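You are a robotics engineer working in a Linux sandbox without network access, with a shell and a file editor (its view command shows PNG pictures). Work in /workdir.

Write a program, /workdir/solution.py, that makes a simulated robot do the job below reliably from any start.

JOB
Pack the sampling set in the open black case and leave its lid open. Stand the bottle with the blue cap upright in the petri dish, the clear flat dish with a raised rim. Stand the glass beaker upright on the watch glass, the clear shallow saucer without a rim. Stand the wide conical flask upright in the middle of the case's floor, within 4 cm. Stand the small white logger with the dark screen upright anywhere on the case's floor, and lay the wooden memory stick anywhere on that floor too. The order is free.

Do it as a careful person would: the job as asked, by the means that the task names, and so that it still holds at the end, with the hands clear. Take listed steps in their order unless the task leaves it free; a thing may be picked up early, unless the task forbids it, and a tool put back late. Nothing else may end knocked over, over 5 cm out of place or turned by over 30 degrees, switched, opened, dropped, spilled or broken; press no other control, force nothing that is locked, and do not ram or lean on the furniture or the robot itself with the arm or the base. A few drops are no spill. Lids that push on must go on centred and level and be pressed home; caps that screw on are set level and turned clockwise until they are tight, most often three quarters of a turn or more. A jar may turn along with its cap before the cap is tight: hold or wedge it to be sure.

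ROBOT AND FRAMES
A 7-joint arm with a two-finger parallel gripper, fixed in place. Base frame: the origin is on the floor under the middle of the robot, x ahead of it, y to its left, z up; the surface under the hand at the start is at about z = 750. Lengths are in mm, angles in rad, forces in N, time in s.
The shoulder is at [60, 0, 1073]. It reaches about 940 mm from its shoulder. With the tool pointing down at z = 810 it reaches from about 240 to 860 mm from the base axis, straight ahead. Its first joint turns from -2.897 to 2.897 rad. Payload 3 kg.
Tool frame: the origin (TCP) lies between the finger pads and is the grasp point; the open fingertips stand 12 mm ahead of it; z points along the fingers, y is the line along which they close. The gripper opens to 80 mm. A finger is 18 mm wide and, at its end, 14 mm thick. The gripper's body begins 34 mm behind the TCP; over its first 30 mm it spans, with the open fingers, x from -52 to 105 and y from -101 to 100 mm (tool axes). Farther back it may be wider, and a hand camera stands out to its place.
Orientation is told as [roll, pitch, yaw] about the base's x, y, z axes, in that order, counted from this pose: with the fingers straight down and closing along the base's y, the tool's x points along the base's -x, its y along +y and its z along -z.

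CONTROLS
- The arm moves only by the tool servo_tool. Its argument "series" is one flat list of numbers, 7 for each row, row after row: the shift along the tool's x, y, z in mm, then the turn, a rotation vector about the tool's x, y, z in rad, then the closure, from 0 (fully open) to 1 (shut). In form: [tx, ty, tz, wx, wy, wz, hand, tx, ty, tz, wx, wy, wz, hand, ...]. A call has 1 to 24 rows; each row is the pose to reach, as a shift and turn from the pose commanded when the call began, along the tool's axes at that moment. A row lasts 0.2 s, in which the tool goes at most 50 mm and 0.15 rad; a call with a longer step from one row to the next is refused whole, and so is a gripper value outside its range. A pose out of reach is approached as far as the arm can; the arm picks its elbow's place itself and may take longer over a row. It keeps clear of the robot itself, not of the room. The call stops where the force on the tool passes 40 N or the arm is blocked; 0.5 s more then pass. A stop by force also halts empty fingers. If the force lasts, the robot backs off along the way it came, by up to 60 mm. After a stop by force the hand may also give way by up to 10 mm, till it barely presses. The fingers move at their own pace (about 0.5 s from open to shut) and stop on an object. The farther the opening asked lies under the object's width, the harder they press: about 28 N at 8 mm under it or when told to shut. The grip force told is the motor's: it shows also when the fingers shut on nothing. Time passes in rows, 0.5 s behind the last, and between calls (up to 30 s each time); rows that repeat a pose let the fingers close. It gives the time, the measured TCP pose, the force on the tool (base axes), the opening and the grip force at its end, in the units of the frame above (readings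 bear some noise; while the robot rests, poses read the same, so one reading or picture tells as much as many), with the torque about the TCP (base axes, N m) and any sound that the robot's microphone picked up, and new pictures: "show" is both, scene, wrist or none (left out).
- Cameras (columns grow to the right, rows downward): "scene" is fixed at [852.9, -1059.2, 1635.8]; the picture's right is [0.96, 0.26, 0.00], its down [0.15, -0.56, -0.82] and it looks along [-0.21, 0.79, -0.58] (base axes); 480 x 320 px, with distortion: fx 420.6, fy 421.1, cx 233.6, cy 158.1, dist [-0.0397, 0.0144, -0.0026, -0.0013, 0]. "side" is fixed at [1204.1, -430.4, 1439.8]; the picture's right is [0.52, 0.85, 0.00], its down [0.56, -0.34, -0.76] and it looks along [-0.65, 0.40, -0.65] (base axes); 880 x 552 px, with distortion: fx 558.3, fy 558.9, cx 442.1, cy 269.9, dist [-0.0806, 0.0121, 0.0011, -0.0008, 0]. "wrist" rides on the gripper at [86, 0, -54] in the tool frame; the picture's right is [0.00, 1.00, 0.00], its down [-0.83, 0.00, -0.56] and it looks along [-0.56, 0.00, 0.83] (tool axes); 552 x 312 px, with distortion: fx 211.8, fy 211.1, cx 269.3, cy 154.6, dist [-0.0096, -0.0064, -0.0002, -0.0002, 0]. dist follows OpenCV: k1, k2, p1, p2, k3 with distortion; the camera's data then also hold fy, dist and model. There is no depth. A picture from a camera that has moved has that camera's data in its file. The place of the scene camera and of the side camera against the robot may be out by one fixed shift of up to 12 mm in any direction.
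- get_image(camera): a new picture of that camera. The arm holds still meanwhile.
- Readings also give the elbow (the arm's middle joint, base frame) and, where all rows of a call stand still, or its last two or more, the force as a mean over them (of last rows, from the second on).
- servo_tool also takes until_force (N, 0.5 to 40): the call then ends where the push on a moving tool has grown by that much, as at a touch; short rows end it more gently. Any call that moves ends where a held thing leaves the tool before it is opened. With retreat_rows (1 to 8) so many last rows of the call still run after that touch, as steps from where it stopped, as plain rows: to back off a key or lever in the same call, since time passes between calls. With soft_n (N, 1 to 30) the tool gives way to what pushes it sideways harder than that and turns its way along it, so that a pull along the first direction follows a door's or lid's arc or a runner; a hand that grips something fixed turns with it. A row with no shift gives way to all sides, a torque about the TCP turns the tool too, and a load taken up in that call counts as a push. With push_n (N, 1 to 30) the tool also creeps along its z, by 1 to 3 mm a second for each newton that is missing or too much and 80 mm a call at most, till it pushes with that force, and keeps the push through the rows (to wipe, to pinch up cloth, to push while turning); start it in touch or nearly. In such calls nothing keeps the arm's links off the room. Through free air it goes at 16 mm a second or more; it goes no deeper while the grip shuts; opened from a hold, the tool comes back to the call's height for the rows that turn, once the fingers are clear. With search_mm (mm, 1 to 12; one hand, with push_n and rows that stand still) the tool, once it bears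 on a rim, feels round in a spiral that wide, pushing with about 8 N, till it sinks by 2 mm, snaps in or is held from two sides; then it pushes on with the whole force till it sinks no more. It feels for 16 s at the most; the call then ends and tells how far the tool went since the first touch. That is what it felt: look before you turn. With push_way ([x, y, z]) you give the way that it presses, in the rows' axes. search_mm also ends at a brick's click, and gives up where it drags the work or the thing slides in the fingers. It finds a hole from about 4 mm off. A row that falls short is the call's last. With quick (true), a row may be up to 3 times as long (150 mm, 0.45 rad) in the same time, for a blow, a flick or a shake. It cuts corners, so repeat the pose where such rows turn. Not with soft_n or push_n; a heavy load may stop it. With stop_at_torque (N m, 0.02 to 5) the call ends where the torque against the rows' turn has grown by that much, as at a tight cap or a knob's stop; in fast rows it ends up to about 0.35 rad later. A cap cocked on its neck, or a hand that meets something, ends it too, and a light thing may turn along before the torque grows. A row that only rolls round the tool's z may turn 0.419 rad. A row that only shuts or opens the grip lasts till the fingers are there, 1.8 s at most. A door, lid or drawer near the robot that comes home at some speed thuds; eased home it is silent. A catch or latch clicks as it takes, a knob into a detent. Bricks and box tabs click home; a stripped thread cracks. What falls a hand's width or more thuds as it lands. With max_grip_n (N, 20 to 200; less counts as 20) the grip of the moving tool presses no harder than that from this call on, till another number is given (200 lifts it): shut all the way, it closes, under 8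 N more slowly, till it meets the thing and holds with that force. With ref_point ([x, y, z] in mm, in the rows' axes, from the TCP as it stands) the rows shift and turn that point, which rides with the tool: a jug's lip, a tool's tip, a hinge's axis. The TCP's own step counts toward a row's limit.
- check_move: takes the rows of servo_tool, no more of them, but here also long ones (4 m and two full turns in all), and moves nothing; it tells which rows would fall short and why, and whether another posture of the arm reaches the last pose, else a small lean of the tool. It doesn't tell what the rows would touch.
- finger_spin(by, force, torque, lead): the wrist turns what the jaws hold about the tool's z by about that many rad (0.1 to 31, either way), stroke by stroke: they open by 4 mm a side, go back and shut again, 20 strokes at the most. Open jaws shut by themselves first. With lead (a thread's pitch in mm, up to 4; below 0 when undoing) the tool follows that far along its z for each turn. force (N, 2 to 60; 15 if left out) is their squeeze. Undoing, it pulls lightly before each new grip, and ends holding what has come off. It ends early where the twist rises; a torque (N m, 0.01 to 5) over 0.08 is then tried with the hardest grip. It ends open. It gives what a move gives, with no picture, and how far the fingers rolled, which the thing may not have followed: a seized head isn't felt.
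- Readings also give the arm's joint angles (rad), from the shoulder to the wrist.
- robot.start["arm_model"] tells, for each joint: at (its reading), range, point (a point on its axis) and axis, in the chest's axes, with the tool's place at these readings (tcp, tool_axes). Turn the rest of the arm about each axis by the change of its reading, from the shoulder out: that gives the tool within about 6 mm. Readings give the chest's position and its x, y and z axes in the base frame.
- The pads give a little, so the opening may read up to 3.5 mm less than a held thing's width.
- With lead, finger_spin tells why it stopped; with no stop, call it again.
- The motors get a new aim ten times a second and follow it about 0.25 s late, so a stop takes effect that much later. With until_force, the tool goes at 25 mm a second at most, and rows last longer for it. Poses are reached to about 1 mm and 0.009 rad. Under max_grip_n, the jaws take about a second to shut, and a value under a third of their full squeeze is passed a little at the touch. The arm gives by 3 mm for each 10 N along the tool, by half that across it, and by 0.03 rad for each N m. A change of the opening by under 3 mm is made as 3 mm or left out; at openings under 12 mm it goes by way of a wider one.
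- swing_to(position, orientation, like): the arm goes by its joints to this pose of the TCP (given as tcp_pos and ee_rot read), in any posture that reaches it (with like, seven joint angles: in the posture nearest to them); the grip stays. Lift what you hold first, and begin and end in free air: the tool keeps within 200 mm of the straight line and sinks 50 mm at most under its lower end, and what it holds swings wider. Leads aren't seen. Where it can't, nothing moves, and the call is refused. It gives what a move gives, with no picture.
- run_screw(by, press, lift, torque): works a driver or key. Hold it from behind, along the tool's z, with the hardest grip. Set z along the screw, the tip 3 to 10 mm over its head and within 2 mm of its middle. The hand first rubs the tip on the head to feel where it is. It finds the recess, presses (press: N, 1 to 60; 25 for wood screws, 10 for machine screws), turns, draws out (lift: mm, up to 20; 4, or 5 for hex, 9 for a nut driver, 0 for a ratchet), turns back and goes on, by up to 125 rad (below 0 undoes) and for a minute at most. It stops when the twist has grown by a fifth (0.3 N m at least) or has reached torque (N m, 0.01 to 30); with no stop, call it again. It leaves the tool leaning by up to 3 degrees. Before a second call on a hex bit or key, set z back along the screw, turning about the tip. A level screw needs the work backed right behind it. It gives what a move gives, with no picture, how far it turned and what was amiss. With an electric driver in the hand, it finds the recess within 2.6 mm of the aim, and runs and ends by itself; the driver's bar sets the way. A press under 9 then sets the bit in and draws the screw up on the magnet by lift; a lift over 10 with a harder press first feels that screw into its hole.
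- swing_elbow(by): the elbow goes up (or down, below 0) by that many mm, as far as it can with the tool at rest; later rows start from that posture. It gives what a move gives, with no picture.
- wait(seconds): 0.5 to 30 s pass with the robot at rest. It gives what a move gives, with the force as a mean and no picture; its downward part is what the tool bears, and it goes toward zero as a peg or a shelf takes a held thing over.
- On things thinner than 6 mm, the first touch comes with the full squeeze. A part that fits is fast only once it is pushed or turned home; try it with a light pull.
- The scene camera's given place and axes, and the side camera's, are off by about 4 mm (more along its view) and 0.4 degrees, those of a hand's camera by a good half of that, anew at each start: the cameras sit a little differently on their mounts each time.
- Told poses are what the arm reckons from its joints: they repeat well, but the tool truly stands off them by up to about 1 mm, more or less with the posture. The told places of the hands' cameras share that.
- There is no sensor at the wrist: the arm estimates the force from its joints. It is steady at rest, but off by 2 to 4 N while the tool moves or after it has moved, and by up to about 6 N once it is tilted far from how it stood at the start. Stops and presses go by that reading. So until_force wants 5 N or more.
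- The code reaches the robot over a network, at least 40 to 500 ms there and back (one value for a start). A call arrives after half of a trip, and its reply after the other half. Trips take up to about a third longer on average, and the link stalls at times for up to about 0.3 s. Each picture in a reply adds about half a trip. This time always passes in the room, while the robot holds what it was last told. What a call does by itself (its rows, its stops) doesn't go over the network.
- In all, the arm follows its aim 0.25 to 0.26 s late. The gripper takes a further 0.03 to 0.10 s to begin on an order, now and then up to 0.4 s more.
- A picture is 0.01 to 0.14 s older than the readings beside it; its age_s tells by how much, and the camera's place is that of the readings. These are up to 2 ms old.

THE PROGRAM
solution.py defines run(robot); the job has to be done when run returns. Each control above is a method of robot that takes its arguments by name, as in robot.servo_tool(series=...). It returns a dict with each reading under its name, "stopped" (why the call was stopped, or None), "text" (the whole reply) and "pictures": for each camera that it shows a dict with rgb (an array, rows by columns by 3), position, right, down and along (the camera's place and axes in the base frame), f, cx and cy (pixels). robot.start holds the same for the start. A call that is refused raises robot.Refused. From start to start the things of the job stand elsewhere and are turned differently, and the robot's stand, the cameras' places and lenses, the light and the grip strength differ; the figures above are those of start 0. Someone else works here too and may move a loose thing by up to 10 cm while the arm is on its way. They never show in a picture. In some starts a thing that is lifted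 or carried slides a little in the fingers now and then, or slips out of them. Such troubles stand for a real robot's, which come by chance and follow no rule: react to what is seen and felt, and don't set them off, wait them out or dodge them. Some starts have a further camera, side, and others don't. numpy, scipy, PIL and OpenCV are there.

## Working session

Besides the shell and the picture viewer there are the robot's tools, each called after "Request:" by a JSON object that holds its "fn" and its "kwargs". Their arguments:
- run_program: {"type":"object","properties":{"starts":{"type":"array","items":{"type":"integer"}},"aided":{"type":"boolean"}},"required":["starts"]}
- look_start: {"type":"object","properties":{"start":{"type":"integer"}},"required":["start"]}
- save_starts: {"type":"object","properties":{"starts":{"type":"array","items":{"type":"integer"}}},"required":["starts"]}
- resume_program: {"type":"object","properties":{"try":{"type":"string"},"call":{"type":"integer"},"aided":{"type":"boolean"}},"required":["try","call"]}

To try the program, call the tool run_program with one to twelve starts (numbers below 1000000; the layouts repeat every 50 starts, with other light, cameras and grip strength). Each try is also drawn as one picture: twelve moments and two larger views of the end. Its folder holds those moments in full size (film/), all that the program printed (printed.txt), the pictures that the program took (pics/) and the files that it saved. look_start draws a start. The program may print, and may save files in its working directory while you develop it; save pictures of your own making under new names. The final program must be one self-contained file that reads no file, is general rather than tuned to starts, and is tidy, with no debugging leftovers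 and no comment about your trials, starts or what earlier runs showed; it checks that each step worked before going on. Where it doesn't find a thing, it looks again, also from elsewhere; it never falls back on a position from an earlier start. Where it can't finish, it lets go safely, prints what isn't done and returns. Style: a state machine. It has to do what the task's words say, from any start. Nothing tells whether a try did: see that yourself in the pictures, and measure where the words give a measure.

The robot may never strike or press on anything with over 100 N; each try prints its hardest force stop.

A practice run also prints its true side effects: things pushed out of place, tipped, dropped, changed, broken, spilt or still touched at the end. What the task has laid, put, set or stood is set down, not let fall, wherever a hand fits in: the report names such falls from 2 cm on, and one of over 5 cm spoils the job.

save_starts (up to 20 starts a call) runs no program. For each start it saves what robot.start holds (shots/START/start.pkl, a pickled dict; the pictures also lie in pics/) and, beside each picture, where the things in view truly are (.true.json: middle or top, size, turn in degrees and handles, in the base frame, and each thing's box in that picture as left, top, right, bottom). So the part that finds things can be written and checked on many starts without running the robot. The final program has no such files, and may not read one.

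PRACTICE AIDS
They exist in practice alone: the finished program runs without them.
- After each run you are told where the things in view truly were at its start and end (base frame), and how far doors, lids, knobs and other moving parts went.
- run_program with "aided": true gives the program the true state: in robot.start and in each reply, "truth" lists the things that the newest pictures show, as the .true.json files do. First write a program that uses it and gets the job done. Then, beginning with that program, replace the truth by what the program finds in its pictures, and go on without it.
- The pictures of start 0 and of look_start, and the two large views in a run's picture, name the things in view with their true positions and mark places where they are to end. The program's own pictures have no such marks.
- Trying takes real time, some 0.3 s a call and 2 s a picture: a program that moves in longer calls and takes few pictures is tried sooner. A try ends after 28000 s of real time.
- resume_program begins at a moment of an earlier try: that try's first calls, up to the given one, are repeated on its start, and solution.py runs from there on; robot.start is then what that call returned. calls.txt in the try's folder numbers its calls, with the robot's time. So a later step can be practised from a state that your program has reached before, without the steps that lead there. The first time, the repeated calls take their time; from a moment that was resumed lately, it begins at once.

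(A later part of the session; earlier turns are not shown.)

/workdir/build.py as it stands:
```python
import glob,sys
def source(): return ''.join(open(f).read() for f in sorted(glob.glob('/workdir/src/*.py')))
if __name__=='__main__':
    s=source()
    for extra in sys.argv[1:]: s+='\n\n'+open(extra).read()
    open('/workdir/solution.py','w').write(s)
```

```bash
cd /workdir; cat x/topple.py | head -60; cat sm.sh; python build.py x/topple.py x/dev.py
```

```text
# practice only: lay things over on purpose, to practise standing them up again
SKIP_SEARCH=True
def topple(P,rng):
    arm=P.arm;foot=P.held_frame()[:3,3];best=None
    space=Space(P.world.solids(without=[P.kind]),80)
    for sign in (1,-1):
        goal=pose(at=foot+12*UP)@pose(from_rotvec(sign*arm.aim[:3,1]*(0.9 if P.kind is not LOGGER else 0.6)))@pose(at=-foot)@arm.aim
        if P.kind is LOGGER and P.move.grip.width==28 and rng.random()<.75: goal=pose(at=foot)@pose(from_rotvec(sign*P.held_frame()[:3,0]*0.6))@pose(at=-foot)@arm.aim
        q,ok=solve_joints(goal[None],arm.joints)
        g=min(space.gap(q)[0],20)+5*rng.random()-(0 if ok[0] else 100)
        if best is None or g>best[0]: best=g,goal
    if best[0]<5: return False
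    arm.slide((best[1],10),until_force=14);arm.jaws(80);arm.slide((moved(arm.aim,70*UP),12),until_force=14)
    return True
_init,_hoist,_set,_choose=Packer.__init__,Packer.hoist,Packer.set_down,Packer.choose
def init(self,robot):
    _init(self,robot);self.rng=np.random.default_rng(int(np.sum(robot.start['pictures']['wrist']['rgb'],dtype=np.int64)))
    self.todo={k:self.rng.random()<(.4 if k is LOGGER else .7) for k in (LOGGER,BEAKER,BOTTLE,FLASK)};self.done=set()
def hoist(self):
    if self.todo.get(self.kind) and self.kind not in self.done and topple(self,self.rng):
        self.done.add(self.kind);return self.recover
    return _hoist(self)
def set_down(self):
    if self.kind in self.todo and self.kind not in self.done and not self.world.returning and self.rng.random()<.4:
        mid=apply(self.world.case,[(self.rng.uniform(-40,40),self.rng.uniform(-50,-20),45)])[0]-self.held_frame()[:3,3]
        self.arm.slide((moved(self.arm.aim,mid*(1,1,0)),15),(moved(self.arm.aim,mid),10),until_force=12)
        self.done.add(self.kind)
        if topple(self,self.rng): return self.recover
        return self.carry
    return _set(self)
def choose(self):
    if SKIP_SEARCH:
        for k in self.done:
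            if k not in self.world.spots: self.setbacks[k]=99
        self.second_round=True;self.setbacks[STICK]=99
    return _choose(self)
Packer.__init__,Packer.hoist,Packer.set_down,Packer.choose=init,hoist,set_down,choose
#!/bin/bash
# summary lines of a run group
for d in /workdir/runs/$1_*; do echo "$(basename $d | sed 's/_start/ /') $(grep SUMMARY $d/log.txt | cut -c9-${2:-330})"; done
```

Request:
{"fn": "run_program", "kwargs": {"starts": [3,19], "aided": true}}

```text
start 3: the program ran to its end; ended at 327 s after 172 calls; force stops 0; side effects: beaker tipped; flask tipped; flask was dropped, not set down; conical flask was let fall 5 cm into its place; picture: runs/037_start3/film.png
truly, at the start (base frame, mm): wooden memory stick middle [728.0, 195.0, 851.0], turned -56.0 degrees; tool case top [544.0, -233.0, 754.0], turned -135.0 degrees; room logger middle [912.0, 29.0, 884.0], turned 9.0 degrees; water bottle middle [344.0, -160.0, 818.0], turned -96.0 degrees; petri dish middle [656.0, -217.0, 761.0], turned -45.0 degrees; lab beaker middle [360.0, -7.0, 797.0], turned 82.0 degrees; watch glass middle [529.0, -345.0, 759.0], turned -45.0 degrees; conical flask middle [302.0, -404.0, 822.0], turned 56.0 degrees; cap middle [344.0, -160.0, 879.0], turned -96.0 degrees; tool case lid middle [642.0, -330.0, 933.0], turned to 100.0 degrees (shut 0.0, open 100.0); tool case middle [544.0, -233.0, 770.0], turned -135.0 degrees; small black box middle [686.0, -307.0, 792.0], turned -135.0 degrees; second alt key middle [603.0, 71.0, 771.0], slid to -0.0 (shut 0.0, open 3.0); sys key middle [620.0, 54.0, 771.0], slid to -0.0 (shut 0.0, open 3.0); menu key middle [637.0, 38.0, 771.0], slid to -0.0 (shut 0.0, open 3.0); second ctrl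 key middle [654.0, 21.0, 771.0], slid to -0.0 (shut 0.0, open 3.0)
truly, at the end (base frame, mm): wooden memory stick middle [728.0, 195.0, 851.0], turned -56.0 degrees; tool case top [544.0, -233.0, 754.0], turned -135.0 degrees; room logger middle [568.0, -143.0, 792.0], turned -165.0 degrees; water bottle middle [655.0, -216.0, 826.0], turned 100.0 degrees; petri dish middle [656.0, -217.0, 761.0], turned -45.0 degrees; lab beaker middle [385.0, 216.0, 33.0], turned 22.0 degrees; watch glass middle [529.0, -345.0, 759.0], turned -45.0 degrees; conical flask middle [265.0, -498.0, 780.0], turned -70.0 degrees; logger key middle [568.0, -143.0, 831.0], slid to -0.0 (shut 0.0, open 2.0); cap middle [655.0, -216.0, 886.0], turned 100.0 degrees; tool case lid middle [642.0, -330.0, 933.0], turned to 100.0 degrees (shut 0.0, open 100.0); tool case middle [544.0, -233.0, 770.0], turned -135.0 degrees; small black box middle [686.0, -307.0, 792.0], turned -135.0 degrees; second ctrl key middle [654.0, 21.0, 771.0], slid to -0.0 (shut 0.0, open 3.0); menu key middle [637.0, 38.0, 771.0], slid to -0.0 (shut 0.0, open 3.0); left key middle [675.0, 2.0, 771.0], slid to -0.0 (shut 0.0, open 3.0)
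truly, parts that move: tool case lid turns from 0 (shut) to 100 (open) degrees: 100 at the start, 100 to 100 on the way, 100 at the end; second alt key slides from 0 (shut) to 3 (open) mm: -0 at the start, -0 to -0 on the way, -0 at the end; sys key slides from 0 (shut) to 3 (open) mm: -0 at the start, -0 to -0 on the way, -0 at the end; menu key slides from 0 (shut) to 3 (open) mm: -0 at the start, -0 to -0 on the way, -0 at the end; second ctrl key slides from 0 (shut) to 3 (open) mm: -0 at the start, -0 to -0 on the way, -0 at the end; space key slides from 0 (shut) to 3 (open) mm: -0 at the start, -0 to -0 on the way, -0 at the end; alt key slides from 0 (shut) to 3 (open) mm: -0 at the start, -0 to -0 on the way, -0 at the end; letter b key slides from 0 (shut) to 3 (open) mm: -0 at the start, -0 to -0 on the way, -0 at the end
The beaker slipped out of the hand; looking for it.
The flask slipped out of the hand; looking for it.
Not done: wooden memory stick, beaker, flask

start 19: the program ran to its end; ended at 328 s after 189 calls; force stops 0; side effects: logger tipped; picture: runs/037_start19/film.png
truly, at the start (base frame, mm): wooden memory stick middle [802.0, 209.0, 851.0], turned -23.0 degrees; tool case top [547.0, -379.0, 754.0], turned 45.0 degrees; room logger middle [962.0, 54.0, 884.0], turned 142.0 degrees; water bottle middle [445.0, -78.0, 818.0], turned 136.0 degrees; petri dish middle [436.0, -395.0, 761.0], turned 135.0 degrees; lab beaker middle [542.0, -41.0, 797.0], turned -34.0 degrees; watch glass middle [563.0, -267.0, 759.0], turned 135.0 degrees; conical flask middle [305.0, -462.0, 822.0], turned 60.0 degrees; chromatograph plus key middle [298.0, 329.0, 974.0], slid to -0.0 (shut 0.0, open 2.0); cap middle [445.0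, -78.0, 879.0], turned 136.0 degrees; ctrl key middle [536.0, 202.0, 771.0], slid to -0.0 (shut 0.0, open 3.0); fn key middle [553.0, 185.0, 771.0], slid to -0.0 (shut 0.0, open 3.0); shift key middle [549.0, 215.0, 771.0], slid to -0.0 (shut 0.0, open 3.0); backslash key middle [565.0, 201.0, 771.0], slid to -0.0 (shut 0.0, open 3.0); alt key middle [570.0, 169.0, 771.0], slid to -0.0 (shut 0.0, open 3.0); caps key middle [566.0, 226.0, 771.0], slid to -0.0 (shut 0.0, open 3.0)
truly, at the end (base frame, mm): wooden memory stick middle [802.0, 209.0, 851.0], turned -23.0 degrees; tool case top [547.0, -379.0, 754.0], turned 45.0 degrees; room logger middle [815.0, 10.0, 790.0], turned 47.0 degrees; water bottle middle [437.0, -396.0, 826.0], turned 174.0 degrees; petri dish middle [436.0, -395.0, 761.0], turned 135.0 degrees; lab beaker middle [563.0, -265.0, 811.0], turned -74.0 degrees; watch glass middle [563.0, -267.0, 759.0], turned 135.0 degrees; conical flask middle [554.0, -381.0, 826.0], turned 91.0 degrees; cap middle [437.0, -396.0, 886.0], turned 174.0 degrees; tool case lid middle [449.0, -281.0, 933.0], turned to 100.0 degrees (shut 0.0, open 100.0); tool case middle [547.0, -379.0, 770.0], turned 45.0 degrees; black box lid middle [775.0, -309.0, 815.0], turned -136.0 degrees; vial cap middle [780.0, -421.0, 782.0], turned -45.0 degrees; small black box middle [763.0, -295.0, 813.0], turned -138.0 degrees; sample vial middle [780.0, -421.0, 768.0], turned -45.0 degrees; vial cap middle [811.0, -452.0, 782.0], turned -45.0 degrees
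truly, parts that move: chromatograph plus key slides from 0 (shut) to 2 (open) mm: -0 at the start, -0 to -0 on the way, -0 at the end; ctrl key slides from 0 (shut) to 3 (open) mm: -0 at the start, -0 to -0 on the way, -0 at the end; fn key slides from 0 (shut) to 3 (open) mm: -0 at the start, -0 to -0 on the way, -0 at the end; shift key slides from 0 (shut) to 3 (open) mm: -0 at the start, -0 to -0 on the way, -0 at the end; backslash key slides from 0 (shut) to 3 (open) mm: -0 at the start, -0 to -0 on the way, -0 at the end; alt key slides from 0 (shut) to 3 (open) mm: -0 at the start, -0 to -0 on the way, -0 at the end; caps key slides from 0 (shut) to 3 (open) mm: -0 at the start, -0 to -0 on the way, -0 at the end; tool case lid turns from 0 (shut) to 100 (open) degrees: 100 at the start, 100 to 100 on the way, 100 at the end
The logger slipped out of the hand; looking for it.
The bottle slipped out of the hand; looking for it.
Not done: wooden memory stick, logger
```

```bash
cd /workdir && for s in 3 19; do echo == $s; sed -n '/^recover/,$p' runs/037_start$s/log.txt | grep -v "swing\|servo" | cut -c1-150 | grep -v "^check\|^aim\|^hoist\|^carry\|^grasp\|^try_hold\|^set_down\|^approach" | head -90; done
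```

```text
== 3
recover beaker
relocate beaker
    69 pic [385.0, 216.0, 33.0] [-17.0, 84.0] 22.0 89
    71 pic [385.0, 216.0, 33.0] [-17.0, 84.0] 22.0 89
  search beaker 2 0.37 e[ 149.4 -126.5] z791 0.1s
  toppled beaker 0.54 e[ 79.3 -34.1 764.7] t71/89 2s
    75 pic [385.0, 216.0, 33.0] [-17.0, 84.0] 22.0 89
    79 pic [385.0, 216.0, 33.0] [-17.0, 84.0] 22.0 89
    82 pic [385.0, 216.0, 33.0] [-17.0, 84.0] 22.0 89
  search beaker 5 0.21 e[113.3   5.9] z791 0.2s
    84 pic [385.0, 216.0, 33.0] [-17.0, 84.0] 22.0 89
  search beaker 3 0.32 e[125.7 -75. ] z791 0.2s
  toppled beaker 0.42 e[152.3 -52.7 788.4] t70/89 2s
    87 pic [385.0, 216.0, 33.0] [-17.0, 84.0] 22.0 89
    91 pic [385.0, 216.0, 33.0] [-17.0, 84.0] 22.0 89
    93 pic [385.0, 216.0, 33.0] [-17.0, 84.0] 22.0 89
  search beaker 6 0.27 e[184.5 -64.5] z791 0.2s
    95 pic [385.0, 216.0, 33.0] [-17.0, 84.0] 22.0 89
  search beaker 3 0.37 e[126.  -75.2] z791 0.2s
  toppled beaker 0.40 e[-67.9  -5.  764. ] t68/89 2s
    97 pic [385.0, 216.0, 33.0] [-17.0, 84.0] 22.0 89
  search beaker 3 0.30 e[ 155.2 -102.5] z791 0.2s
  toppled beaker 0.43 e[200.2 -72.  785.6] t66/89 2s
    100 pic [385.0, 216.0, 33.0] [-17.0, 84.0] 22.0 89
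    104 pic [385.0, 216.0, 33.0] [-17.0, 84.0] 22.0 89
    106 pic [385.0, 216.0, 33.0] [-17.0, 84.0] 22.0 89
  search beaker 6 0.26 e[164.1 -75.7] z791 0.2s
    108 pic [385.0, 216.0, 33.0] [-17.0, 84.0] 22.0 89
  search beaker 3 0.32 e[174.8 -50.3] z791 0.3s
  toppled beaker 0.34 e[-79.1  19.  760.1] t75/89 2s
    110 pic [385.0, 216.0, 33.0] [-17.0, 84.0] 22.0 89
  search beaker 3 0.32 e[ 195.1 -122.3] z791 0.2s
  toppled beaker 0.47 e[199.6 -94.2 782.3] t68/89 2s
    114 pic [385.0, 216.0, 33.0] [-17.0, 84.0] 22.0 89
    117 pic [385.0, 216.0, 33.0] [-17.0, 84.0] 22.0 89
    119 pic [385.0, 216.0, 33.0] [-17.0, 84.0] 22.0 89
  search beaker 6 0.27 e[238.4 -70.4] z791 0.2s
choose beaker
  plan bottle w47 tilt-20 n2 2s
    122 pic [344.0, -160.0, 818.0] [750.0, 886.0] -96.0 0
  confirm bottle True 0.72 shift 0.9 single e[0.5 0.4] z0 now e[0.7 0. ] z0 
    125 pic [344.0, -160.0, 818.0] [750.0, 886.0] -96.0 0
  shows bottle True 0.60 shift 0.6
    130 pic [345.0, -161.0, 842.0] [774.0, 911.0] -96.0 0
  slide [ 0. -0. -0.] true [ 0.3 -1.  -1. ] 0
    135 pic [645.0, -207.0, 898.0] [829.0, 966.0] 99.0 0
  slide [-0.  0.  0.] true [ 0.3  0.2 -1. ] 0
    140 pic [655.0, -216.0, 826.0] [758.0, 894.0] 100.0 0
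  confirm bottle True 0.48 shift 1.5 single e[0.1 0.7] z0 now e[0.1 0.7] z0 
choose bottle
  plan flask w35 tilt0 n1 1s
    142 pic [302.0, -404.0, 822.0] [750.0, 895.0] 56.0 0
  confirm flask True 0.51 shift 1.5 single e[0.3 1.9] z0 now e[-0.4  1.7] z0 
    145 pic [302.0, -404.0, 822.0] [750.0, 895.0] 56.0 0
  shows flask True 0.60 shift 1.0
    150 pic [301.0, -403.0, 848.0] [775.0, 921.0] 56.0 0
  slide [-0. -0.  0.] true [-0.6 -0.7  0. ] 0
recover flask
relocate flask
    155 pic [265.0, -498.0, 780.0] [723.0, 838.0] -70.0 99
    157 pic [265.0, -498.0, 780.0] [723.0, 838.0] -70.0 99
  search flask 2 0.27 e[192.5 158.4] z31 0.2s
  toppled flask 0.61 e[-0.3  0.9  1.7] t99/99 1s
    160 pic [265.0, -498.0, 780.0] [723.0, 838.0] -70.0 99
    164 pic [265.0, -498.0, 780.0] [723.0, 838.0] -70.0 99
    167 pic [265.0, -498.0, 780.0] [723.0, 838.0] -70.0 99
  search flask 5 0.21 e[-40.  18.] z27 0.2s
  seek_toppled flask e[-0.1 -0.3  0.6] t99/99
choose flask
  plan flask None 0s
review flask
    170 pic [265.0, -498.0, 780.0] [723.0, 838.0] -70.0 99
    172 pic [265.0, -498.0, 780.0] [723.0, 838.0] -70.0 99
  confirm logger True 0.63 shift 0.9 single e[-0.5  0.4] z0 y-1 now e[0.3 0.4] z0 y0 
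  confirm bottle True 0.60 shift 0.9 single e[0.8 0.2] z0 now e[0.5 0.7] z0 
  search petri dish 2 0.47 e[-0.   1.5] z0 0.2s
  search watch glass 2 0.84 e[0.1 0.2] z0 0.1s
finish flask
SUMMARY woo!BAD(z846,t0) log bea579!BAD(z-17,t89) bot1 fla385!BAD(z723,t99) 627s calls173 moved lab beaker 61 t0 @approach beaker; moved lab beaker 20
== 19
recover logger
relocate logger
    45 pic [815.0, 10.0, 790.0] [776.0, 804.0] 47.0 90
    47 pic [815.0, 10.0, 790.0] [776.0, 804.0] 47.0 90
  search logger 2 0.51 e[12.9 17. ] z-2 y-88 0.7s
  toppled logger 0.85 e[0.7 1.6 3.9] t88/90 2s
    52 pic [815.0, 10.0, 790.0] [776.0, 804.0] 47.0 90
    57 pic [815.0, 10.0, 790.0] [776.0, 804.0] 47.0 90
    60 pic [815.0, 10.0, 790.0] [776.0, 804.0] 47.0 90
  search logger 5 0.28 e[ 9.3 13. ] z-2 y-80 1.4s
  key True [-0.  -0.   0.3 -0.  -0. ] [-0.  -0.  -0.  -2.9 -0. ]
  seek_toppled logger e[0.1 0.8 1. ] t89/90
choose logger
  plan logger None 0s
examine beaker
    63 pic [542.0, -41.0, 797.0] [750.0, 845.0] -34.0 0
  confirm beaker True 0.69 shift 0.1 single e[ 2.1 -0. ] z0 now e[ 2. -0.] z0 spout -146
  spout True -1
choose beaker
  plan logger None 0s
  plan beaker w69 tilt-30 n2 2s
    66 pic [542.0, -41.0, 797.0] [750.0, 845.0] -34.0 0
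  confirm beaker True 0.30 shift 1.6 single e[0.4 0.2] z0 now e[ 2.  -0.1] z0 spout -1
    68 pic [542.0, -41.0, 797.0] [750.0, 845.0] -34.0 0
  shows beaker True 0.44 shift 1.0
    73 pic [543.0, -40.0, 823.0] [775.0, 870.0] -34.0 0
  slide [-0.  0. -0.] true [-1.   1.1  0. ] 0
    78 pic [573.0, -275.0, 883.0] [835.0, 930.0] -74.0 0
  slide [ 0. -0.  0.] true [-0.6  0.7  0. ] 0
  search watch glass 1 0.57 e[0.3 0.5] z0 0.1s
    83 pic [573.0, -276.0, 881.0] [834.0, 929.0] -74.0 0
  slide [ 0. -0.  0.] true [-0.6 -0.3 -1. ] 0
  search watch glass 1 0.60 e[0.3 0.6] z0 0.1s
    88 pic [563.0, -265.0, 811.0] [763.0, 859.0] -74.0 1
  confirm beaker True 0.30 shift 1.1 single e[ 1.7 -1.7] z0 now e[ 1.7 -1.7] z0 spout -1
choose beaker
  plan logger None 0s
  plan bottle w47 tilt45 n2 2s
    91 pic [445.0, -78.0, 818.0] [750.0, 886.0] 136.0 0
  confirm bottle True 0.67 shift 0.5 single e[0.9 0.8] z0 now e[1.  0.8] z0 
    94 pic [445.0, -78.0, 818.0] [750.0, 886.0] 136.0 0
  shows bottle True 0.57 shift 0.6
    99 pic [445.0, -78.0, 843.0] [775.0, 911.0] 136.0 0
  slide [-0. -0.  0.] true [-1.  -0.8  0. ] 0
recover bottle
relocate bottle
    105 pic [371.0, -146.0, 785.0] [746.0, 824.0] 134.0 90
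    107 pic [371.0, -146.0, 785.0] [746.0, 824.0] 134.0 90
  search bottle 2 0.13 e[-38.4  -1.7] z4 0.2s
  toppled bottle 0.55 e[ 1.9 -0.3  0. ] t90/90 2s
    111 pic [371.0, -146.0, 785.0] [746.0, 824.0] 134.0 90
    118 pic [371.0, -146.0, 785.0] [746.0, 824.0] 134.0 90
    121 pic [371.0, -146.0, 785.0] [746.0, 824.0] 134.0 90
  search bottle 5 0.13 e[-20.4 -12.9] z4 0.2s
  seek_toppled bottle e[1.4 0.1 0.2] t92/90
choose bottle
  plan logger None 0s
  plan bottle w69 tilt75 n2 2s
take_toppled bottle
    124 pic [371.0, -146.0, 785.0] [746.0, 824.0] 134.0 90
  shows_toppled bottle 0.7091316328202405
    133 pic [614.0, -94.0, 891.0] [821.0, 962.0] -156.0 4
  slide [-0.  0.  0.] true [ 0.3 -1.1 -1. ] 4
    138 pic [614.0, -98.0, 818.0] [750.0, 886.0] -157.0 0
  confirm bottle True 0.47 shift 4.4 single e[0.2 0.5] z0 now e[0.2 0.5] z0 
relocate bottle
    141 pic [614.0, -98.0, 818.0] [750.0, 886.0] -157.0 0
    143 pic [614.0, -98.0, 818.0] [750.0, 886.0] -157.0 0
  search bottle 2 0.72 e[0.3 0.6] z0 0.1s
choose bottle
  plan logger None 0s
  plan bottle w47 tilt-30 n2 2s
    146 pic [614.0, -98.0, 818.0] [750.0, 886.0] -157.0 0
  confirm bottle True 0.51 shift 0.9 single e[-0.4  1.1] z0 now e[0.1 0.8] z0 
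    149 pic [614.0, -98.0, 818.0] [750.0, 886.0] -157.0 0
  shows bottle True 0.47 shift 0.2
    154 pic [614.0, -98.0, 843.0] [774.0, 911.0] -157.0 0
  slide [ 0. -0.  0.] true [-0.1 -0.8 -1. ] 0
    159 pic [448.0, -404.0, 898.0] [829.0, 966.0] 173.0 1
  slide [ 0. -0.  0.] true [ 0.6  0.5 -1. ] 1
    164 pic [437.0, -396.0, 826.0] [758.0, 894.0] 174.0 0
  confirm bottle True 0.36 shift 1.4 single e[1.4 0.2] z0 now e[1.4 0.2] z0 
choose bottle
  plan logger None 0s
  plan flask w35 tilt30 n2 1s
    167 pic [305.0, -462.0, 822.0] [750.0, 895.0] 60.0 0
  confirm flask True 0.56 shift 0.4 single e[ 0.9 -0.8] z0 now e[ 0.8 -1. ] z0 
    170 pic [305.0, -462.0, 822.0] [750.0, 895.0] 60.0 0
  shows flask True 0.58 shift 0.7
    175 pic [305.0, -463.0, 848.0] [775.0, 921.0] 60.0 0
```

```bash
cd /workdir && python build.py && cp solution.py bak/solution_038.py && rm -rf bak/src_038 && cp -r src bak/src_038 && md5sum solution.py && sed -n 1,40p solution.py && grep -n -i "trial\|debug\|start 0\|layout\|run 0\|practice" solution.py; tail -5 solution.py
```

```text
5582c52a8edbc9f6342bfe8310116d9b  solution.py
"""Packs the sampling set into the open case.

Things are found by fitting their outlines to the cameras' pictures, moves are planned against a model of the room,
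and the state machine at the end of the file (Packer) checks each step by sight and touch before it goes on.
"""
from collections import Counter, namedtuple
from copy import copy

import cv2
import numpy as np
from scipy.ndimage import median_filter
from scipy.sparse.csgraph import dijkstra
from scipy.spatial.transform import Rotation


# ---------------------------------------------------------------- geometry

UP = np.array([0.0, 0.0, 1.0])
TOOL_DOWN = np.diag([-1.0, 1.0, -1.0])


def turn(axis, angle):
    """Rotation matrices about the x (0), y (1) or z (2) axis."""
    angle = np.asarray(angle, float)
    i, j = (axis + 1) % 3, (axis + 2) % 3
    m = np.zeros(angle.shape + (3, 3))
    m[..., axis, axis] = 1
    m[..., i, i] = m[..., j, j] = np.cos(angle)
    m[..., j, i] = np.sin(angle)
    m[..., i, j] = -m[..., j, i]
    return m


def pose(rot=np.eye(3), at=(0, 0, 0)):
    """Homogeneous transforms from rotations and positions, broadcast against each other."""
    rot, at = np.asarray(rot, float), np.asarray(at, float)
    m = np.zeros(np.broadcast_shapes(rot.shape[:-2], at.shape[:-1]) + (4, 4))
    m[..., :3, :3], m[..., :3, 3], m[..., 3, 3] = rot, at, 1
    return m

        self.arm.slide((backed_off(self.arm.stance, APPROACH), 12))


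def run(robot):
    Packer(robot).run()
```

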